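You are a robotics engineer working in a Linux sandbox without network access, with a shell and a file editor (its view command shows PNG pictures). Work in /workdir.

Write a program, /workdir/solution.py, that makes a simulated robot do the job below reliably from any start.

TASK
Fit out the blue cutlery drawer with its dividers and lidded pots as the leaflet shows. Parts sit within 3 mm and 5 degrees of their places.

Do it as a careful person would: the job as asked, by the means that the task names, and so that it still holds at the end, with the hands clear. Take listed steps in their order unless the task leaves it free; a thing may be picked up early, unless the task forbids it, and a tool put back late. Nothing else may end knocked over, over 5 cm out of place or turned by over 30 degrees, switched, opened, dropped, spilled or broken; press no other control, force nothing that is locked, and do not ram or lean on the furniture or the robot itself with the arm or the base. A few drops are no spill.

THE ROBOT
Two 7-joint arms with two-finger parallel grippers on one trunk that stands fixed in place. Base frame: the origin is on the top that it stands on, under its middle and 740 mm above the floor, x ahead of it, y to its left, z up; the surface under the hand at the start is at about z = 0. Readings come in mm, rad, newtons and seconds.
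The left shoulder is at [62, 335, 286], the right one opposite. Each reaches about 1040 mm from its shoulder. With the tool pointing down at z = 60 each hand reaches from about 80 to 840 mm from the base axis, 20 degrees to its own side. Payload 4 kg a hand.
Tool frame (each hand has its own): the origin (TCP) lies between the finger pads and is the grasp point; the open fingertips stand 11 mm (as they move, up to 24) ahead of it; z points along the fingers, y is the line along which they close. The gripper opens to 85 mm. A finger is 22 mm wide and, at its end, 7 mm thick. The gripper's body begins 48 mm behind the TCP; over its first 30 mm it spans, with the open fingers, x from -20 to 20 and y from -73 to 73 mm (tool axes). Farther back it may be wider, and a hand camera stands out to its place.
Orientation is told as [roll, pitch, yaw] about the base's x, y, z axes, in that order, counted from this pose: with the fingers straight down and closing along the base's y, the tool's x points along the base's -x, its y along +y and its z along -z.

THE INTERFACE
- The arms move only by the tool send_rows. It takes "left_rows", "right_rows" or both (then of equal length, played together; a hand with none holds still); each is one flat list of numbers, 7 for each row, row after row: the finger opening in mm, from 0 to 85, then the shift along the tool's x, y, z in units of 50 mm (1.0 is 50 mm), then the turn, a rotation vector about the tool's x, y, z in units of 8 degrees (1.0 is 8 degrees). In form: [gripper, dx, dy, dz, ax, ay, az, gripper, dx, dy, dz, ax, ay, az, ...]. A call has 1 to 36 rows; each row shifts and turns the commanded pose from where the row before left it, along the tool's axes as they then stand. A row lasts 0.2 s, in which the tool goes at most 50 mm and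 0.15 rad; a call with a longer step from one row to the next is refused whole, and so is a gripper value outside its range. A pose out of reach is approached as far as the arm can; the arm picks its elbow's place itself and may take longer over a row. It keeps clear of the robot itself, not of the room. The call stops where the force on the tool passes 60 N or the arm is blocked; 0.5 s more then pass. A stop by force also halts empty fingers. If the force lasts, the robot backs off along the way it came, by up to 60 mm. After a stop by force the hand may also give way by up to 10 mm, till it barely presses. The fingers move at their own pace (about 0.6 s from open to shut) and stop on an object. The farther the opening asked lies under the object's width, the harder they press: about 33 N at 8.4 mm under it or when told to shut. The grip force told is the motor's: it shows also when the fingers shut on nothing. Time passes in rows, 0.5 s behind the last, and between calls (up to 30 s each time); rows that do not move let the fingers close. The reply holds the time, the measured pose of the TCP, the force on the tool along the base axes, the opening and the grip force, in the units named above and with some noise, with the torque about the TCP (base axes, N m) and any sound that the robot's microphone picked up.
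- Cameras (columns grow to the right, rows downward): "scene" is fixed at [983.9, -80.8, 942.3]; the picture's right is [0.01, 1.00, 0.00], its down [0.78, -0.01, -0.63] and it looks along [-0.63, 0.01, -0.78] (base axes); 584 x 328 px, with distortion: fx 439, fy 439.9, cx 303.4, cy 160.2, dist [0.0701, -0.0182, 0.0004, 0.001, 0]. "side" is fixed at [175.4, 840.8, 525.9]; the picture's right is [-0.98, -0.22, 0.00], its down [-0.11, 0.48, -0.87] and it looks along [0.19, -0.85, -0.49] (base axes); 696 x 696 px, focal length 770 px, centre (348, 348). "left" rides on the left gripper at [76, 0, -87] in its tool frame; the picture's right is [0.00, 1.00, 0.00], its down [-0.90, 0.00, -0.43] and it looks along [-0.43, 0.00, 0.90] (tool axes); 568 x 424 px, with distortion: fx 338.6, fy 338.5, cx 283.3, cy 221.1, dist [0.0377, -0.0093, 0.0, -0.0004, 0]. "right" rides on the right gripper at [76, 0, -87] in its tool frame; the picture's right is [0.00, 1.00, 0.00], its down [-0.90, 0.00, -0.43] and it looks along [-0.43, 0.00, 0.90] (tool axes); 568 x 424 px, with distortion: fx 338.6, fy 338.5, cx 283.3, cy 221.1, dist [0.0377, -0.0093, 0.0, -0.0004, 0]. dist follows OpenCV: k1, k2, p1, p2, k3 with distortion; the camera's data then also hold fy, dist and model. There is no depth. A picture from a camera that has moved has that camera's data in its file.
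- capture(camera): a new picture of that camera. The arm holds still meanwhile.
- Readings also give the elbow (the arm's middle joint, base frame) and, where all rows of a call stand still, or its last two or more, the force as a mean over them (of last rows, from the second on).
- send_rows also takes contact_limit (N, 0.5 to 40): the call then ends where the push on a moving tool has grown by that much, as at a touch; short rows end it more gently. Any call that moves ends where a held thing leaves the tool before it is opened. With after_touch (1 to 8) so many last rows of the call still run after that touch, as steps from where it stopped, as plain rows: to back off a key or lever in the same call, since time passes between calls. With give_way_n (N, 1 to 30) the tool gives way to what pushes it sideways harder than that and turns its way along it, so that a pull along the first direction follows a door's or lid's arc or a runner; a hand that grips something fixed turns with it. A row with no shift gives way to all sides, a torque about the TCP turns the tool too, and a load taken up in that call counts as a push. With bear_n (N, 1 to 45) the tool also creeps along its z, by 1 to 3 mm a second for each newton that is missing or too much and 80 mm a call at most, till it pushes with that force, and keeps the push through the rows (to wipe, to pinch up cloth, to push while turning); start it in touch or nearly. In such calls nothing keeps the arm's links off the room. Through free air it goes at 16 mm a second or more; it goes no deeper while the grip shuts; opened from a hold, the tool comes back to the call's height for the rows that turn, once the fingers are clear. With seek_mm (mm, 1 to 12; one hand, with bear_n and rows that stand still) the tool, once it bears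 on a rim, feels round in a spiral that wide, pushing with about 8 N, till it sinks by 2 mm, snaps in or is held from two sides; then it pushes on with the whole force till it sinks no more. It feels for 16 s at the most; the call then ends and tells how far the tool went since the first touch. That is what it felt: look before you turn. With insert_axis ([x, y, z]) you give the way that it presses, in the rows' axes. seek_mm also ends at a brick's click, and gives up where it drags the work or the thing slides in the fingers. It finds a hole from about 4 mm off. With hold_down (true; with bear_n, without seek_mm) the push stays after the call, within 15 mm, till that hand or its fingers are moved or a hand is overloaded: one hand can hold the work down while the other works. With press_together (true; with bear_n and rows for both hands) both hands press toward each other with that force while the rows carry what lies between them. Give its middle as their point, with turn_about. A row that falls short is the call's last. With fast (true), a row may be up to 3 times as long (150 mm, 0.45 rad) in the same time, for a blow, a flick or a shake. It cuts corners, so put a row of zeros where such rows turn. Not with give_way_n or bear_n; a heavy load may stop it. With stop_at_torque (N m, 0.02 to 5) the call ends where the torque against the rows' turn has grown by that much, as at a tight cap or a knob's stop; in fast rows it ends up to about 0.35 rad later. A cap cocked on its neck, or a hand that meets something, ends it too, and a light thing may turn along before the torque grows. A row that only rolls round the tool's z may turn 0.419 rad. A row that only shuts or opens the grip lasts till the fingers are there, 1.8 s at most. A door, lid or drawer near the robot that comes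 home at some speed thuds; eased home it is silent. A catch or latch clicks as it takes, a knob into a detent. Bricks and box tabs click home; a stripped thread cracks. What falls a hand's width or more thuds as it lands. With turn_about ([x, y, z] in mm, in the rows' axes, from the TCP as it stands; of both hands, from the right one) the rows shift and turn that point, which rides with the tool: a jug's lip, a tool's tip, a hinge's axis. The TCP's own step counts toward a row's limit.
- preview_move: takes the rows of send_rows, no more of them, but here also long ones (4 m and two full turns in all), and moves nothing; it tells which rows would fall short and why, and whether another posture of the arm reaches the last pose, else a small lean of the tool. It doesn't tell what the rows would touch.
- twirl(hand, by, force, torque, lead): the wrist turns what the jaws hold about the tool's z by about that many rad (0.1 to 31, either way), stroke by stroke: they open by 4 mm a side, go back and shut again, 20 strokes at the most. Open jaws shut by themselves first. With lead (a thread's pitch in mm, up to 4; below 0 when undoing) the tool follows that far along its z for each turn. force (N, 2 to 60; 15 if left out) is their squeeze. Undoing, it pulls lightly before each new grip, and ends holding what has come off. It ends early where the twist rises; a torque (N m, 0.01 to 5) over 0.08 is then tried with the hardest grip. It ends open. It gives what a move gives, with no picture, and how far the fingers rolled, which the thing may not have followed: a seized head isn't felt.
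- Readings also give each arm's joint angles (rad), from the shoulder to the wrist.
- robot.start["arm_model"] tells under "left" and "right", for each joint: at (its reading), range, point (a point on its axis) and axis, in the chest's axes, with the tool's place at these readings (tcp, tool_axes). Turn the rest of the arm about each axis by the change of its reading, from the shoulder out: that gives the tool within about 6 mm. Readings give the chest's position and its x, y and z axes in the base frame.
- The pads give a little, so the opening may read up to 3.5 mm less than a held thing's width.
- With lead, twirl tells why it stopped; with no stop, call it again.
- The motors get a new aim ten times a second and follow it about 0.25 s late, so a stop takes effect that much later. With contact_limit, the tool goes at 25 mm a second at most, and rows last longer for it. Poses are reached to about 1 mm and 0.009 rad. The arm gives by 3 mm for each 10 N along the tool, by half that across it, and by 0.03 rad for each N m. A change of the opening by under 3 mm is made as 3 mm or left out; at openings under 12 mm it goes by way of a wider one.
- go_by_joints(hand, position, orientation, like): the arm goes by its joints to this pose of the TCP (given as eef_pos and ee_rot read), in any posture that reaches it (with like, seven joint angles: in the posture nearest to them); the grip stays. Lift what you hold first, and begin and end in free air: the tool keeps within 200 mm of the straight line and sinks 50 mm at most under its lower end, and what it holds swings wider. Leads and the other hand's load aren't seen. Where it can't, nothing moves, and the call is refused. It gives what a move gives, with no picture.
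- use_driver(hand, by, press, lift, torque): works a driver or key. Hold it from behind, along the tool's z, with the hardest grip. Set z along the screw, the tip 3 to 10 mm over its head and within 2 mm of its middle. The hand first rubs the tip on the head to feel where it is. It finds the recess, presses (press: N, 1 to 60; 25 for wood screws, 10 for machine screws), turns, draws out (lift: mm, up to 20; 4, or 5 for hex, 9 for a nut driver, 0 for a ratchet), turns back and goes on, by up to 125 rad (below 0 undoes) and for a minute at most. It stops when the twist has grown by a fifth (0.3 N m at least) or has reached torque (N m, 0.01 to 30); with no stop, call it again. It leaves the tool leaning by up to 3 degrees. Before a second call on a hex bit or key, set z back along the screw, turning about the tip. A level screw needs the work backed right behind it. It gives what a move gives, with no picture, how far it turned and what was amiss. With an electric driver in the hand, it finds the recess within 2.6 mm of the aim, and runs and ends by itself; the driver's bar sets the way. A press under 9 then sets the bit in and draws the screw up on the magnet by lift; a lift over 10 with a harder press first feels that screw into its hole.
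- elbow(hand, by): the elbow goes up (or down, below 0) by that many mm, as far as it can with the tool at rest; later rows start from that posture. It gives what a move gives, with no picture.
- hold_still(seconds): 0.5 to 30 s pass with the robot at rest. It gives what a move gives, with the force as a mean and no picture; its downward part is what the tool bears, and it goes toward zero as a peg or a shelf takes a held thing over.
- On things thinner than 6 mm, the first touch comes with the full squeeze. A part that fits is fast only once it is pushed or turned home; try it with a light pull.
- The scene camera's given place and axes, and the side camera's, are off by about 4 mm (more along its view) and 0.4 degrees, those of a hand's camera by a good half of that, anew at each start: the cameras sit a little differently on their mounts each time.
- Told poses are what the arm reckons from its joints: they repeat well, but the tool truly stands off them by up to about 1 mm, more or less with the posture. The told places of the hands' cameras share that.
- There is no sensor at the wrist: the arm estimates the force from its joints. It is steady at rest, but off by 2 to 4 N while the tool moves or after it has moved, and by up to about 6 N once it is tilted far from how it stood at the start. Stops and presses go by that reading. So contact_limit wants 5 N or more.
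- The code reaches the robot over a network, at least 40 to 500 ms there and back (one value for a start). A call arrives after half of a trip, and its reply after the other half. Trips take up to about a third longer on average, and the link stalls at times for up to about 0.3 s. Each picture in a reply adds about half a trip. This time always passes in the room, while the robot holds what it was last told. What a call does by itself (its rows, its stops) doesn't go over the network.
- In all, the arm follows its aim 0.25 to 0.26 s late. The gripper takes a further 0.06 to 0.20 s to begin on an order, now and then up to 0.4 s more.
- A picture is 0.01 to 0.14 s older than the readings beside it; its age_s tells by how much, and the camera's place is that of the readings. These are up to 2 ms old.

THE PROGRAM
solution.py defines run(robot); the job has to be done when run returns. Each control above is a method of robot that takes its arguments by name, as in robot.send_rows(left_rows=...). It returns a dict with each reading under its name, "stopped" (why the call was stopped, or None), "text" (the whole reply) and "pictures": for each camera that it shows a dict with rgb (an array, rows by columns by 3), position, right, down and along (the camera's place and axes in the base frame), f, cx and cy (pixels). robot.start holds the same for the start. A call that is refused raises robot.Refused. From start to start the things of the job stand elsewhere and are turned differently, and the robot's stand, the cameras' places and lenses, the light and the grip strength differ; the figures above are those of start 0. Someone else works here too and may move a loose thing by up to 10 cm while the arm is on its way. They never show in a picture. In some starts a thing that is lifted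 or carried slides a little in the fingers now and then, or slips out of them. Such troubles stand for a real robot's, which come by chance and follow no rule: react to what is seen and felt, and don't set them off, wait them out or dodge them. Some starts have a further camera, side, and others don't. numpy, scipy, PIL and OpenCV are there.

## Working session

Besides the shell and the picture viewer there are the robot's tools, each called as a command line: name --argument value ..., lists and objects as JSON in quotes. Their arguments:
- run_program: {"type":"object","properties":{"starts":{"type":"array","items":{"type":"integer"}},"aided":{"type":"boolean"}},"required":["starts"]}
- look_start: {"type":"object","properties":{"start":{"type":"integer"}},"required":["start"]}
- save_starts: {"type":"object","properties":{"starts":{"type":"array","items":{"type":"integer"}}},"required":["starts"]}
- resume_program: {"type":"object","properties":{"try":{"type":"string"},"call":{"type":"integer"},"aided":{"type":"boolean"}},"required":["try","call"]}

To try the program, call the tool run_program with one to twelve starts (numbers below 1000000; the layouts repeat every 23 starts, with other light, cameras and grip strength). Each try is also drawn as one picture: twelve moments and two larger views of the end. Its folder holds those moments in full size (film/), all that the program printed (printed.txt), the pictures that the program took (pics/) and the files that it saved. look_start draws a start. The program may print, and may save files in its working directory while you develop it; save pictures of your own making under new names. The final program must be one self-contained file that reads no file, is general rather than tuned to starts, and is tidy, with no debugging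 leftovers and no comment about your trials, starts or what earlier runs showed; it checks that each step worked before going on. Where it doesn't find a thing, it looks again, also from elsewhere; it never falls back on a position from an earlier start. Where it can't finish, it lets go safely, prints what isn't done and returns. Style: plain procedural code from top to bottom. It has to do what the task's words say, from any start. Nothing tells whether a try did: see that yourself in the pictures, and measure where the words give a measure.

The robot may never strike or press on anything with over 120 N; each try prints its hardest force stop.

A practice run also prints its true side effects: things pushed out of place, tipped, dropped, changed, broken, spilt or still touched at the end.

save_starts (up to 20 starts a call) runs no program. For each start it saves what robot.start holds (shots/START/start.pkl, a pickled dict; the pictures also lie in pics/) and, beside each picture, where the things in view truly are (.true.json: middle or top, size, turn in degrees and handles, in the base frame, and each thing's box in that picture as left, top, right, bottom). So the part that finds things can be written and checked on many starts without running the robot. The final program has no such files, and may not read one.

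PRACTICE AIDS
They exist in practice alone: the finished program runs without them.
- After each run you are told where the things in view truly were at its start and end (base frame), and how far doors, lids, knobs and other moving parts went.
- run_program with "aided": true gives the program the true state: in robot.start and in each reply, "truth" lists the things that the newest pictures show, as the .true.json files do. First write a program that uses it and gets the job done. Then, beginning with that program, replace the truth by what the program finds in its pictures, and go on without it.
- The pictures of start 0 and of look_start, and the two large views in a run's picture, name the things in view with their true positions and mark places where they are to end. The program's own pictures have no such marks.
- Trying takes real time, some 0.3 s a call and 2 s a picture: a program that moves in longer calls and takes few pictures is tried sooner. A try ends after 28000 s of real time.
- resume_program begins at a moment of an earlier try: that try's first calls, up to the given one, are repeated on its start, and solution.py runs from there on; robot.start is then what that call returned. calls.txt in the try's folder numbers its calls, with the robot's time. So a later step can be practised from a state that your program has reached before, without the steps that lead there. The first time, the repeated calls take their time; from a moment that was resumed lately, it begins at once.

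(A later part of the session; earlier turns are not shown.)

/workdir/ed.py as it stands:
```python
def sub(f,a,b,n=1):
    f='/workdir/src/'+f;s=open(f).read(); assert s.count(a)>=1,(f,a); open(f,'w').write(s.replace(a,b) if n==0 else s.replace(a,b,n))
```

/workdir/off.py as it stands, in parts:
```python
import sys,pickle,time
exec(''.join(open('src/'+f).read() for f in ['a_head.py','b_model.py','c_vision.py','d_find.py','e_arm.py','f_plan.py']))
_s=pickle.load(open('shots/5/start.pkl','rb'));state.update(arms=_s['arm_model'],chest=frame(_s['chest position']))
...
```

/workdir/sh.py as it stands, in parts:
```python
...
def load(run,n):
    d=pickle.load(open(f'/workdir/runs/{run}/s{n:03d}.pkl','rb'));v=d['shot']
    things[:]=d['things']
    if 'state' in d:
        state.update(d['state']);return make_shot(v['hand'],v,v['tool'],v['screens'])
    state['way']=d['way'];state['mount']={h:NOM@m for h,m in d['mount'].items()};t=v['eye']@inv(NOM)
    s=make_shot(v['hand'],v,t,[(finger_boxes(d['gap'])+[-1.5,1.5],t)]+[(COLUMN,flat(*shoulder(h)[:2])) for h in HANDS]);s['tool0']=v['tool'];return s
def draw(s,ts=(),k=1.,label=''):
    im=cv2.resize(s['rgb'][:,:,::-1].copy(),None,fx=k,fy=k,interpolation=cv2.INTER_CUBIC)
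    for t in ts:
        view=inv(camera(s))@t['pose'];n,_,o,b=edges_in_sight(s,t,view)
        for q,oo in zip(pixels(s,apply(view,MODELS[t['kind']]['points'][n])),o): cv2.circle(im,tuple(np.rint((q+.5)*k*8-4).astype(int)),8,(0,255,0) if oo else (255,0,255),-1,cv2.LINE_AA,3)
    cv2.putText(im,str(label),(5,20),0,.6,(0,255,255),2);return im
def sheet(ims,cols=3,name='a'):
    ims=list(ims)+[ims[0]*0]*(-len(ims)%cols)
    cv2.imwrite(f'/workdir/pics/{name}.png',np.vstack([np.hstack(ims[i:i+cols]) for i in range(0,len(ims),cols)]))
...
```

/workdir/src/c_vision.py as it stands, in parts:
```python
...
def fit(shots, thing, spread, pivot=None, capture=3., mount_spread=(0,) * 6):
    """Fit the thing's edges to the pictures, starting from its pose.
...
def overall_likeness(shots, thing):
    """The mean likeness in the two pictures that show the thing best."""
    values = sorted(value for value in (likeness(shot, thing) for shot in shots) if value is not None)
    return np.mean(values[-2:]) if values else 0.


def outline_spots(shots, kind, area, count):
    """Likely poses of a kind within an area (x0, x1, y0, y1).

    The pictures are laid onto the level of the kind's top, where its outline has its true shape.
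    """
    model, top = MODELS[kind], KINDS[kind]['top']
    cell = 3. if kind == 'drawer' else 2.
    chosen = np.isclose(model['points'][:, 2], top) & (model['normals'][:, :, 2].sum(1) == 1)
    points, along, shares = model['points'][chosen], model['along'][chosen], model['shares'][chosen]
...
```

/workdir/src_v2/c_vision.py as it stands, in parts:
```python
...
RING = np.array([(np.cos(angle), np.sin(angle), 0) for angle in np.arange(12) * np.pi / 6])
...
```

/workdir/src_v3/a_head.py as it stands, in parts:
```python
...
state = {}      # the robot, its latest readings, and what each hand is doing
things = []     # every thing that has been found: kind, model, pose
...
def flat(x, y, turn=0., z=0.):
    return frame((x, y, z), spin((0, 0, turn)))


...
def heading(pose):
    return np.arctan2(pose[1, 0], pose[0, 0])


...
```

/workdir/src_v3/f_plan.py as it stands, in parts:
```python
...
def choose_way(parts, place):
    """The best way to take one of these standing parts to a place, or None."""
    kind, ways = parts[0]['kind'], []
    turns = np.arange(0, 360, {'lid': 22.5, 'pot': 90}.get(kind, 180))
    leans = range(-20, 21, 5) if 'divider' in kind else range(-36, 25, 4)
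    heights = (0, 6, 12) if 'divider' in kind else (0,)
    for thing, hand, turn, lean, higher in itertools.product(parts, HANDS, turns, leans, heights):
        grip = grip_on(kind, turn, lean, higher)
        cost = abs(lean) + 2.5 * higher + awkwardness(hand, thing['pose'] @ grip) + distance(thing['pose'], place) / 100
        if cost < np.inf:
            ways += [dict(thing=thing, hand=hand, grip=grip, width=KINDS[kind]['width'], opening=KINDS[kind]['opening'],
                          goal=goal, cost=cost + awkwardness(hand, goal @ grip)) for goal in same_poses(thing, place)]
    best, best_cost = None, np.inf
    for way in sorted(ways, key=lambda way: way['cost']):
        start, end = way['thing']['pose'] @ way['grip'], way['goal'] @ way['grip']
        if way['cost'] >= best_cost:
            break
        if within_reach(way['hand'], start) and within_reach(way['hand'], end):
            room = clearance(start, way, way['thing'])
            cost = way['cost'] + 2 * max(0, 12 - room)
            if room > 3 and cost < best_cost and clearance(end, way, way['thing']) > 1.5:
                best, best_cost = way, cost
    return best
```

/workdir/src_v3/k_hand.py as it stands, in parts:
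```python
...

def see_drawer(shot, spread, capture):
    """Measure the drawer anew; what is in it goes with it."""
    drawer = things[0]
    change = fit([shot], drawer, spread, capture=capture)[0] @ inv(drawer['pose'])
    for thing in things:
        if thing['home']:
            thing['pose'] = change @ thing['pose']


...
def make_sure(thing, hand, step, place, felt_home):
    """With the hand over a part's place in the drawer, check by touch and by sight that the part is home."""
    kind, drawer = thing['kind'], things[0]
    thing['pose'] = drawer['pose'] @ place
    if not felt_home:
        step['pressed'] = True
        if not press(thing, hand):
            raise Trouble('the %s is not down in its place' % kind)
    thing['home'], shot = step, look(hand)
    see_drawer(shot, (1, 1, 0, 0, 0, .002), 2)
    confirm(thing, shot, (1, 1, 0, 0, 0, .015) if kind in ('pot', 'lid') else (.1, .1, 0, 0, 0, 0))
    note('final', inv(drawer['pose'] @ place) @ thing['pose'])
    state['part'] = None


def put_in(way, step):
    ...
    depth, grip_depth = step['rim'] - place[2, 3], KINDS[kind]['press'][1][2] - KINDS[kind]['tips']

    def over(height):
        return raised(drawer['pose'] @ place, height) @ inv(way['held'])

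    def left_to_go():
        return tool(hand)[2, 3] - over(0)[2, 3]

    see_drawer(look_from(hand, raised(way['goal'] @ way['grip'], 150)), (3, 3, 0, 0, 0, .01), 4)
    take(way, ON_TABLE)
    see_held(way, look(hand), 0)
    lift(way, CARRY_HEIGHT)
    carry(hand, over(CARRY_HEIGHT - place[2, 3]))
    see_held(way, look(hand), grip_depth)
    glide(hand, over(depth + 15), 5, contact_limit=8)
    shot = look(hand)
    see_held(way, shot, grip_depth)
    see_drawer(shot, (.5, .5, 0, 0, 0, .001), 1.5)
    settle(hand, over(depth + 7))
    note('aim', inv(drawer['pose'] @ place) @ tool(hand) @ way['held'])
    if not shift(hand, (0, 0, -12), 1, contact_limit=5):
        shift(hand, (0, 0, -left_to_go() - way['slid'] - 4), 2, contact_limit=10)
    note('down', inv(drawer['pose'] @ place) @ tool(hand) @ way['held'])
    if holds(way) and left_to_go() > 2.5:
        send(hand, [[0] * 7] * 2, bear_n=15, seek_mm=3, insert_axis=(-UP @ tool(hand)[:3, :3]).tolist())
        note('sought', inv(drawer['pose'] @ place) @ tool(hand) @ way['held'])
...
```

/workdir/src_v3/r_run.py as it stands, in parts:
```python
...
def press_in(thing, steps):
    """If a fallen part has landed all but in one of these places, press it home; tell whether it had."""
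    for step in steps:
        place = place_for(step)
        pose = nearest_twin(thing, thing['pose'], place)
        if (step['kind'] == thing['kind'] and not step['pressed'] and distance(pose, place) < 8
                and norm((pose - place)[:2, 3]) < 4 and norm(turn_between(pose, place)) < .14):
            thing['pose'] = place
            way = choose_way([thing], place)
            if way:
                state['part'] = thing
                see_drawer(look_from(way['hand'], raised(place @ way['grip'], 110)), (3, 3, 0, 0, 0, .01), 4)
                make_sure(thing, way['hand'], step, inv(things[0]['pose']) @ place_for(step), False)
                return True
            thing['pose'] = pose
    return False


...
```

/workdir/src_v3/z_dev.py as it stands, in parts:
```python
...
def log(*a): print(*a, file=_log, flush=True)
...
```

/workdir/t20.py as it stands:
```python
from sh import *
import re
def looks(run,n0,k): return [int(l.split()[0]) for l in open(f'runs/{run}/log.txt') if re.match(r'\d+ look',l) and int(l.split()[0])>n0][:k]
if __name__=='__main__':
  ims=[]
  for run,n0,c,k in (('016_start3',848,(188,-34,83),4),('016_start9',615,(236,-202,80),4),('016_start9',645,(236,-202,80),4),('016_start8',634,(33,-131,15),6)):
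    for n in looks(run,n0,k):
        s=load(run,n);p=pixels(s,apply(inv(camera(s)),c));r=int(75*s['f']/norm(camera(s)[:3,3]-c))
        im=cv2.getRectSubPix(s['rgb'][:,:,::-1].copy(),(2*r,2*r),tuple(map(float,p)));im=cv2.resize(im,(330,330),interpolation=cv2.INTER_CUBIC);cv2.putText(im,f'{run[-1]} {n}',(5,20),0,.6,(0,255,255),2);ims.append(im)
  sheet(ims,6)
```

```bash
cd /workdir; cat > /tmp/e2.py <<'E'
from ed import sub
sub('c_vision.py','''def outline_spots(''','''def refit(shots, thing, starts, spread, capture=3):
    """Fit the thing from each of these poses, leave it in the one that the pictures bear out best, and tell how well."""
    found = []
    for thing['pose'] in starts:
        thing['pose'] = fit(shots, thing, spread, capture=capture)[0]
        found.append((overall_likeness(shots, thing), thing['pose']))
    value, thing['pose'] = max(found, key=lambda pair: pair[0])
    return value


def outline_spots(''')
sub('k_hand.py','''def see_drawer(shot, spread, capture):
    """Measure the drawer anew; what is in it goes with it."""
    drawer = things[0]
    change = fit([shot], drawer, spread, capture=capture)[0] @ inv(drawer['pose'])
    for thing in things:
        if thing['home']:
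            thing['pose'] = change @ thing['pose']
''','''def see_drawer(shot, spread):
    """Measure the drawer anew, which is unsure by about so many mm; what is in it goes with it."""
    drawer, before = things[0], things[0]['pose']
    shifts = [(0, 0)] + [spread * side for side in RING[::3, :2] if spread > 2]
    value = refit([shot], drawer, [before @ flat(*by) for by in shifts], (spread, spread, 0, 0, 0, spread / 400), 2)
    for thing in things[1:]:
        if thing['home']:
            thing['pose'] = drawer['pose'] @ inv(before) @ thing['pose']
    return value
''')
sub('k_hand.py',"see_drawer(shot, (1, 1, 0, 0, 0, .002), 2)","see_drawer(shot, 1)")
sub('k_hand.py',"150)), (3, 3, 0, 0, 0, .01), 4)","150)), 2.5)")
sub('k_hand.py',"see_drawer(shot, (.5, .5, 0, 0, 0, .001), 1.5)","see_drawer(shot, .5)")
sub('r_run.py',"110)), (3, 3, 0, 0, 0, .01), 4)","110)), 2.5)")
sub('f_plan.py',"turns = np.arange(0, 360, {'lid': 22.5, 'pot': 90}.get(kind, 180))","turns = {'lid': np.arange(22.5, 360, 45), 'pot': range(0, 360, 90)}.get(kind, (0, 180))   # the knob holds best on its eight flats")
E
PYTHONPATH=. python /tmp/e2.py; cat > t38.py <<'E'
from sh import *
import re
rng=np.random.default_rng(0)
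for f in sorted(glob.glob('runs/022*/log.txt')):
    run=f.split('/')[1];T=open(f).read();out=[]
    for n,v in re.findall(r'(\d+) look \w+\n  ## drawer (\S+) .*\n==== take',T):
        s=load(run,int(n));p0=things[0]['pose'];t0=time.time()
        v0=see_drawer(s,2.5);p1=things[0]['pose'];dt=time.time()-t0;errs=[]
        for k in range(3):
            things[0]['pose']=p1@flat(*rng.uniform(-2.5,2.5,2),rng.uniform(-.007,.007));see_drawer(s,2.5)
            e=inv(p1)@things[0]['pose'];errs.append(max(np.abs(e[:2,3]).max(),abs(heading(e))*140))
        d=inv(p0)@p1
        out.append('%s>%.2f(%.1f %.1f %.0f)~%.1f'%(v[1:],v0,d[0,3],d[1,3],1e3*heading(d),max(errs)))
    print(run[-3:],' '.join(out),'%.1fs'%dt)
E
python t38.py
```

```text
100 .79>0.79(0.4 0.6 0)~0.0 .86>0.86(0.5 -0.3 1)~0.0 .87>0.87(0.2 0.9 3)~0.0 .87>0.86(-0.4 0.3 -1)~0.1 .86>0.86(0.2 0.1 -1)~0.0 .85>0.83(-0.3 -0.1 -0)~0.2 .88>0.88(-0.6 -0.5 -1)~0.0 .88>0.88(0.3 0.0 2)~0.0 .87>0.87(-0.1 0.2 -0)~0.0 .88>0.87(-0.4 0.6 1)~0.0 .91>0.91(0.2 -0.3 -1)~0.1 0.1s
101 .90>0.90(-0.7 1.2 -3)~0.0 .89>0.89(-0.1 -0.4 -1)~0.1 .91>0.92(0.4 1.1 2)~0.0 .90>0.90(0.1 -0.3 1)~0.0 .56>0.82(0.8 -1.2 1)~0.0 .59>0.89(-0.6 -1.9 -10)~0.0 .92>0.92(-1.7 0.0 -22)~0.0 .86>0.85(1.4 -1.5 4)~0.2 .84>0.83(0.0 0.3 -1)~0.1 .85>0.85(0.0 0.2 -1)~0.0 .81>0.81(0.3 0.3 0)~0.0 .87>0.88(0.3 0.1 1)~0.0 .86>0.81(0.2 -0.1 -1)~0.0 .75>0.74(0.3 0.3 0)~0.1 .89>0.89(0.1 -0.2 -0)~0.0 0.1s
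102 .84>0.84(0.7 1.1 -1)~0.0 .90>0.90(-0.1 -0.4 -0)~0.0 .90>0.90(-0.4 0.5 4)~0.0 .65>0.87(0.1 -0.2 -2)~0.0 .83>0.83(-1.0 -0.9 -1)~0.1 .83>0.90(0.7 1.6 -4)~0.2 .87>0.87(-1.0 -1.0 2)~0.0 .86>0.84(-0.6 0.7 0)~0.0 .84>0.84(0.1 -0.1 1)~0.0 .79>0.83(0.6 0.5 0)~0.3 0.2s
103 .93>0.93(0.3 0.8 2)~0.0 .94>0.92(-1.0 -0.1 2)~0.1 .94>0.94(0.2 -0.3 2)~0.0 .89>0.89(0.4 -0.1 -1)~0.1 .85>0.87(0.1 -0.9 -3)~0.0 .85>0.86(-0.2 0.3 1)~0.2 .85>0.85(-0.3 0.8 -0)~0.0 .87>0.85(-0.2 -0.0 -1)~0.0 .87>0.87(0.0 -0.5 1)~0.1 .86>0.85(0.5 0.4 -1)~0.1 .92>0.92(0.3 -0.1 -1)~0.2 0.1s
104 .88>0.88(-0.6 1.1 0)~0.0 .91>0.90(-0.3 -0.8 -1)~0.0 .93>0.93(0.2 0.8 2)~0.0 .89>0.89(-0.0 0.3 2)~0.1 .91>0.89(-0.3 0.0 -4)~0.0 .89>0.90(-0.0 -0.3 -0)~0.2 .93>0.93(1.3 -1.1 1)~0.0 .90>0.90(0.5 -0.0 -1)~0.1 .93>0.93(-0.2 0.9 1)~0.0 .90>0.91(-0.1 0.4 -1)~0.1 0.1s
105 .89>0.89(-0.8 1.5 -5)~0.0 .90>0.90(-0.3 0.3 0)~0.0 .87>0.89(0.3 -0.3 -0)~0.0 .91>0.92(0.3 0.9 1)~0.0 .89>0.89(-0.3 0.3 -1)~0.1 .91>0.92(-0.3 0.4 -1)~0.0 .77>0.79(0.1 -1.0 1)~0.2 .92>0.93(1.4 -0.6 4)~0.0 .87>0.87(-0.2 0.2 1)~0.2 .83>0.83(0.4 0.8 3)~0.0 .82>0.84(0.4 -0.6 -0)~0.0 .78>0.78(-0.8 -1.0 1)~3.0 .95>0.95(0.0 1.4 -1)~0.2 .80>0.81(0.6 0.3 -1)~0.0 0.1s
106 .85>0.85(-0.1 -0.2 -0)~0.0 .89>0.89(-0.4 -0.5 1)~0.0 .90>0.91(0.4 0.3 2)~0.0 .58>0.80(-0.4 0.0 -0)~0.0 .81>0.83(0.1 -0.7 -1)~0.0 .86>0.84(-0.1 1.1 -4)~0.1 .81>0.82(-0.7 -0.5 4)~0.0 .88>0.91(-0.0 0.5 -2)~0.0 .75>0.72(0.1 -0.3 0)~0.0 .77>0.78(-0.1 -0.1 -1)~0.0 0.1s
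107 .82>0.82(-0.2 0.2 -2)~0.0 .87>0.87(-0.2 -0.7 1)~0.0 .90>0.90(0.1 0.1 1)~0.0 .87>0.87(-0.1 0.5 1)~0.0 .83>0.87(-0.1 0.5 0)~0.0 .81>0.81(-0.1 -0.3 -3)~0.0 .83>0.84(0.8 0.4 3)~0.0 .85>0.85(-0.3 -0.1 -2)~0.1 .86>0.89(0.3 0.1 1)~0.0 .88>0.87(-0.1 0.0 2)~0.0 .77>0.77(0.1 0.1 0)~0.0 0.1s
108 .89>0.89(1.0 1.4 1)~0.0 .91>0.91(-0.2 -1.0 0)~0.0 .88>0.89(-0.1 0.3 4)~0.0 .52>0.88(-0.2 -0.3 -3)~0.0 .84>0.81(-0.6 -0.1 -3)~0.0 .83>0.87(-0.2 -1.2 1)~0.1 .91>0.91(-0.1 -0.6 -2)~0.0 .86>0.88(-0.1 0.8 1)~0.1 .80>0.80(0.3 -0.3 -1)~0.0 .83>0.83(-0.5 -0.0 -0)~0.0 0.1s
109 .89>0.89(0.1 0.1 -2)~0.0 .95>0.95(0.2 -0.5 2)~0.0 .94>0.94(0.1 -0.0 -2)~0.0 .90>0.89(-0.1 -0.0 1)~0.0 .61>0.85(0.2 0.1 1)~0.0 .57>0.92(0.8 -2.8 4)~0.0 .57>0.91(-1.0 -3.1 -8)~0.0 .62>0.90(1.3 -2.9 1)~0.0 .57>0.90(0.9 -2.6 3)~0.1 .61>0.91(-0.3 -3.0 -6)~0.0 .89>0.88(1.1 -2.4 5)~0.0 .77>0.89(-0.1 0.9 -4)~0.3 .92>0.91(-0.3 0.0 4)~0.0 .90>0.90(0.6 -0.3 -3)~0.0 .86>0.85(-0.6 0.0 3)~0.1 .86>0.89(0.2 0.6 3)~0.0 .89>0.89(0.5 -0.1 -3)~0.0 0.1s
110 .86>0.86(-0.1 -0.4 -1)~0.0 .88>0.88(0.1 -0.8 -2)~0.0 .91>0.91(0.3 0.5 3)~0.0 .63>0.86(0.6 0.4 2)~0.0 .91>0.91(-0.0 -0.0 -0)~0.0 .83>0.81(-0.1 0.7 -0)~0.1 .92>0.91(-0.2 0.6 -1)~0.0 .83>0.84(0.1 -0.3 0)~0.0 .91>0.91(-0.4 0.0 0)~0.0 .90>0.90(0.2 -0.2 -2)~0.0 .92>0.92(0.2 0.3 1)~0.0 .94>0.94(0.3 0.0 -2)~0.1 0.1s
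111 .87>0.87(0.3 -0.7 -0)~0.0 .93>0.92(-0.2 -0.2 3)~0.1 .94>0.94(0.1 -0.3 -2)~0.1 .92>0.93(0.4 -0.0 0)~0.0 .86>0.86(0.5 0.5 -1)~0.0 .93>0.92(0.1 0.4 -1)~0.1 .85>0.85(-0.6 -0.3 2)~0.0 .92>0.92(0.1 0.1 -2)~0.0 .86>0.85(0.2 0.6 -2)~0.0 .86>0.86(0.1 -0.1 2)~0.1 .88>0.88(-0.0 0.5 2)~0.1 .87>0.88(0.1 -1.0 -2)~0.1 0.2s
```

```bash
cd /workdir; sleep 3; python t9.py
```

```text
0 []crL0/5/8 loL0/11/8 loL0/11/8 loL0/11/16 shR0/8/6 shL15/21/7 poR0/5/30 poR0/7/30 liR0/4/14 liR0/4/14 1.1s
1 []crL0/5/8 loL0/11/8 loL0/11/8 loL0/11/16 shR0/8/6 shL15/21/7 poR0/5/22 poR0/5/30 liR0/4/14 liR0/5/14 1.1s
2 []crL0/5/8 loL0/11/8 loL0/11/8 loL0/11/16 shR5/13/4 shL15/21/7 poR0/4/30 poR0/5/30 liR0/5/14 liL24/27/14 1.6s
3 []crL0/5/8 loL0/11/8 loL0/12/8 loL0/13/16 shL0/13/6 shL15/20/7 poR0/4/30 poR12/18/30 liR0/5/14 liR32/35/14 1.1s
4 []crL0/5/8 loL0/11/8 loL0/11/8 loL0/11/16 shR0/8/6 shL15/21/7 poR4/10/30 poR20/24/30 liR0/4/14 liR0/5/14 1.1s
5 []crL0/5/8 loL0/11/8 loL0/11/8 loL0/11/16 shR0/8/6 shL15/21/7 poR0/7/30 poR24/28/30 liR0/5/14 liL16/27/14 1.1s
6 []crL0/5/8 loL0/11/8 loL0/11/8 loL0/12/16 shR0/8/6 shL0/12/6 poR0/4/14 poR0/5/30 liR0/5/14 liR4/8/14 1.2s
7 []crL0/5/8 loL0/11/8 loL0/12/8 loL0/13/16 shL0/13/6 shL15/20/7 poR0/5/30 poR8/14/30 liR0/4/14 liR0/6/14 1.0s
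8 []crL0/5/8 loL0/11/8 loL0/12/8 loL0/13/16 shL0/13/6 shL15/20/7 poR0/4/30 poR0/4/30 liR0/6/14 liR28/31/14 1.0s
9 []crL0/5/8 loL0/11/8 loL0/11/8 loL0/11/16 shR0/8/6 shR10/19/6 poR0/4/30 poR12/17/30 liR0/5/14 liR4/9/14 1.2s
10 []crL0/5/8 loL0/11/8 loL0/11/8 loL0/11/16 shR0/8/6 shL15/21/7 poR0/4/28 poR0/6/30 liR0/6/14 liR24/26/14 1.1s
11 []crL0/5/8 loL0/11/8 loL0/11/8 loL0/11/16 shR0/8/6 shR10/19/6 poR0/5/30 poR4/13/30 liR0/4/14 liL16/30/14 1.2s
12 []crL0/5/8 loL0/11/8 loL0/12/8 loL0/13/16 shL0/13/6 shL15/20/7 poR0/3/30 poR12/17/30 liR0/5/14 liR0/15/14 1.0s
13 []crL0/5/8 loL0/11/8 loL0/12/8 loL0/13/16 shL0/13/6 shL15/20/7 poR0/5/30 poR28/32/26 liR0/6/14 liR28/32/14 0.9s
14 []crL0/5/8 loL0/11/8 loL0/11/8 loL0/11/16 shR0/8/6 shL15/21/7 poR0/5/30 poL8/13/30 liR0/6/14 liR4/9/14 1.1s
15 []crL0/5/8 loL0/11/8 loL0/12/8 loL0/13/16 shL0/13/6 shL15/20/7 poR0/3/25 poR0/7/30 liR0/6/14 liR4/8/14 1.0s
16 []crL0/5/8 loL0/11/8 loL0/11/8 loL0/11/16 shL15/22/7 shR10/17/4 poR0/4/30 poR0/5/30 liR0/4/14 liR0/6/14 2.2s
17 []crL0/5/8 loL0/11/8 loL0/11/8 loL0/11/16 shR0/8/6 shL15/21/7 poR0/4/30 poR0/11/30 liR0/5/14 liL16/22/14 1.1s
18 []crL0/5/8 loL0/11/8 loL0/11/8 loL0/11/16 shR0/8/6 shL15/21/7 poR0/5/30 poR0/9/30 liR0/4/14 liR16/20/14 1.1s
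19 []crL0/5/8 loL0/11/8 loL0/11/8 loL0/12/16 shL0/13/6 shR0/22/8 poR0/4/30 poR0/5/30 liR0/6/14 liL8/12/13 2.1s
20 []crL0/5/8 loL0/11/8 loL0/11/8 loL0/11/16 shL15/22/7 shR0/23/7 poR0/4/30 poR0/4/30 liR0/5/14 liR20/25/14 2.1s
21 []crL0/5/8 loL0/11/8 loL0/12/8 loL0/13/16 shL0/13/6 shL15/35/5 poR0/6/30 poL16/18/30 liR0/4/14 liR0/4/14 1.1s
22 []crL0/5/8 loL0/11/8 loL0/11/8 loL0/12/16 shR0/8/6 shL0/12/6 poR0/5/30 poL8/10/30 liR0/5/14 liR12/17/14 1.2s
```

```bash
cd /workdir; sed -n '/^231 look/,/^275 /p' runs/022_start101/log.txt | cut -c1-130; cat > t34.py <<'E'
from sh import *
from t20 import looks
ims=[]
for n in looks('022_start101',231,5)+[321]:
    s=load('022_start101',n);th=state['part'] or [t for t in things if t['kind']=='long divider'][-1]
    ims.append(draw(s,[th],1.1,n))
sheet(ims,3)
E
python t34.py
```

```text
231 look left
  ## confirm 0.97 [1.97 0.75 -0.02 | -0.0 -1.1 -1.8]
==== plan 0.9s long divider call 231 [('left', array([  0.  , -16.36,  22.5 ]), array([0., 1., 0.]), array([-0., -0., -1.]), 'w 45
==== take long divider [356.62 249.62 19.03 | -1592.3 -0.5 -6.1] left tool [356.63 272.47  34.9 ] z [ 0.   -0.02 -1.  ] width 45 c
232 453.8 l send 3  [399.8, 126.6, 220.7] [0.003, 0.01, -3.142] F [-1.4, 0.9, 1.0] 28.8  
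233 456.0 l go_b 0  [356.6, 275.0, 219.7] [0.022, 0.002, 3.142] F [-1.2, 0.1, -1.3] 28.8  
234 457.6 l send 4  [357.2, 274.7, 134.7] [0.021, 0.0, 3.142] F [-1.7, -1.2, -0.5] 28.8  
235 459.0 l send 1  [357.2, 274.6, 135.0] [0.021, 0.0, 3.14] F [-1.7, -1.1, -0.5] 64.9  
236 look left
  ## confirm 1.00 [-0.41 2.99 0.30 | 10.3 0.9 5.6]
237 461.3 l send 5  [355.6, 273.0, 92.6] [0.021, 0.0, 3.14] F [1.3, 0.9, 1.3] 64.9  
238 462.4 l go_b 0  [356.5, 273.8, 82.4] [0.011, -0.002, 3.14] F [0.2, 0.1, 0.2] 64.9  
239 463.4 l go_b 0  [356.0, 273.8, 82.0] [0.011, -0.002, 3.14] F [-0.6, -0.1, 0.2] 64.9  
240 464.4 l go_b 0  [356.5, 273.5, 81.9] [0.011, -0.004, 3.131] F [-0.9, 1.5, -0.5] 64.9  
241 465.4 l go_b 0  [356.6, 273.5, 82.2] [0.011, -0.002, 3.131] F [-0.9, 1.4, -0.5] 64.9  
242 469.6 l send 17 {'contact_limit': 10} [356.4, 273.4, 33.0] [0.011, -0.002, 3.14] F [1.0, -0.5, 0.0] 64.9  
243 look left
  ## confirm 0.98 [-0.73 0.62 -0.38 | 3.4 -0.3 3.1]
244 471.1 l send 1  [356.1, 271.4, 31.3] [0.011, 0.0, 3.14] F [0.5, -0.2, 0.1] 64.9  
245 473.2 l send 1  [356.2, 271.4, 31.3] [0.011, 0.0, 3.14] F [-0.7, 0.3, 2.0] 44.9  
246 475.2 l send 6  [355.2, 272.7, 92.1] [0.011, -0.002, 3.142] F [1.3, -0.9, 1.1] 44.9  
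247 477.6 l send 8  [355.2, 272.5, 279.8] [0.011, -0.002, 3.142] F [-1.4, -0.1, -1.2] 44.9  
247 go_by_joints EXC Refused('it found no way there; nothing moved')
248 482.0 l go_b 0  [354.5, 84.7, 275.1] [0.218, -0.534, -1.875] F [-1.0, 0.6, -0.4] 44.9  
249 487.6 l go_b 0  [399.3, 16.9, 286.6] [-0.782, -0.434, -0.002] F [-0.2, 1.2, -0.4] 44.9  
250 489.0 r send 1  [310.1, -550.2, 330.2] [0.003, 0.002, 2.442] F [-1.1, 1.2, 0.7] 30.8  
251 497.1 r go_b 0  [302.4, -110.0, 355.0] [0.782, -0.438, 0.004] F [-3.1, -1.7, 0.0] 30.8  
252 498.3 r send 2  [313.3, -81.2, 329.4] [0.78, -0.436, 0.003] F [-3.6, -0.9, -0.1] 30.8  
253 look right
  ## confirm 0.77 [-4.75 -1.20 -0.87 | 4.0 51.6 3.6]
254 500.4 r send 4  [325.2, -57.0, 309.2] [0.782, -0.436, 0.003] F [-3.1, -1.9, 0.1] 30.8  
255 501.9 r go_b 0  [328.4, -49.7, 302.8] [0.799, -0.471, -0.035] F [-2.8, 0.2, 1.5] 30.8  
256 502.9 r go_b 0  [328.2, -49.7, 302.8] [0.796, -0.478, -0.033] F [-3.2, 0.1, 2.0] 30.8  
257 503.9 r go_b 0  [328.3, -49.7, 302.9] [0.796, -0.478, -0.033] F [-3.1, 0.1, 2.1] 30.8  
258 504.9 r go_b 0  [328.5, -49.0, 303.6] [0.805, -0.476, -0.044] F [-4.2, 0.9, 0.5] 30.8  
259 509.2 r send 17 {'contact_limit': 10} [341.9, -13.8, 271.1] [0.805, -0.476, -0.044] F [-3.3, -1.1, 1.0] 30.8  
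260 look right
  ## confirm 0.65 [-0.15 0.07 0.77 | 2.5 0.1 0.3]
261 510.6 r send 1  [343.8, -15.0, 272.4] [0.805, -0.476, -0.044] F [-4.3, -0.2, -0.3] 30.8  
262 512.0 r send 1  [343.5, -14.9, 272.3] [0.805, -0.476, -0.044] F [-3.3, 0.2, -0.1] 8.7  
263 513.2 l send 1  [399.6, 16.8, 286.7] [-0.784, -0.435, -0.003] F [-0.4, 0.9, 0.1] 65.5  
264 515.3 l send 6  [360.5, 109.4, 370.4] [-0.782, -0.435, -0.002] F [-1.5, 1.2, 0.5] 65.5  
265 523.5 l go_b 0  [310.3, 549.8, 330.1] [0.004, 0.004, -2.442] F [0.0, -1.0, -1.9] 65.5  
265 go_by_joints EXC Refused('it found no way there; nothing moved')
266 530.9 r go_b 0  [348.1, -65.5, 284.2] [-0.37, -0.614, 1.988] F [-3.5, 0.2, -0.1] 8.7  
267 535.5 r go_b 0  [368.5, -323.8, 280.0] [-0.003, -0.004, -3.142] F [-0.7, 0.2, -1.3] 8.7  
268 537.1 r go_b 0  [368.2, -323.8, 219.8] [-0.003, -0.004, -3.14] F [0.3, -0.4, 0.5] 8.7  
269 538.9 r send 5  [368.1, -324.5, 100.5] [-0.003, -0.005, -3.14] F [-1.4, -0.3, -1.7] 8.7  
270 542.0 r send 29 {'contact_limit': 6} [368.7, -324.5, 81.1] [-0.003, -0.005, -3.14] F [0.1, 0.3, 1.1] 8.7 STOP stopped in row 1
271 543.4 r send 1  [368.8, -324.5, 81.1] [-0.003, -0.005, -3.14] F [0.2, 0.3, 1.4] 31.3  
272 545.2 r send 5  [368.0, -324.0, 192.4] [-0.003, -0.005, -3.14] F [-0.7, -0.9, -0.2] 31.3  
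273 look right
  ## confirm 0.82 [1.67 0.11 0.07 | 0.1 -0.2 1.6]
274 547.0 r send 2  [369.0, -323.6, 219.4] [-0.003, -0.005, -3.14] F [-1.0, 0.0, -1.2] 31.3  
275 549.9 r go_b 0  [309.9, -549.5, 329.9] [-0.004, -0.003, 2.443] F [-0.5, 0.1, -0.7] 31.3  
```

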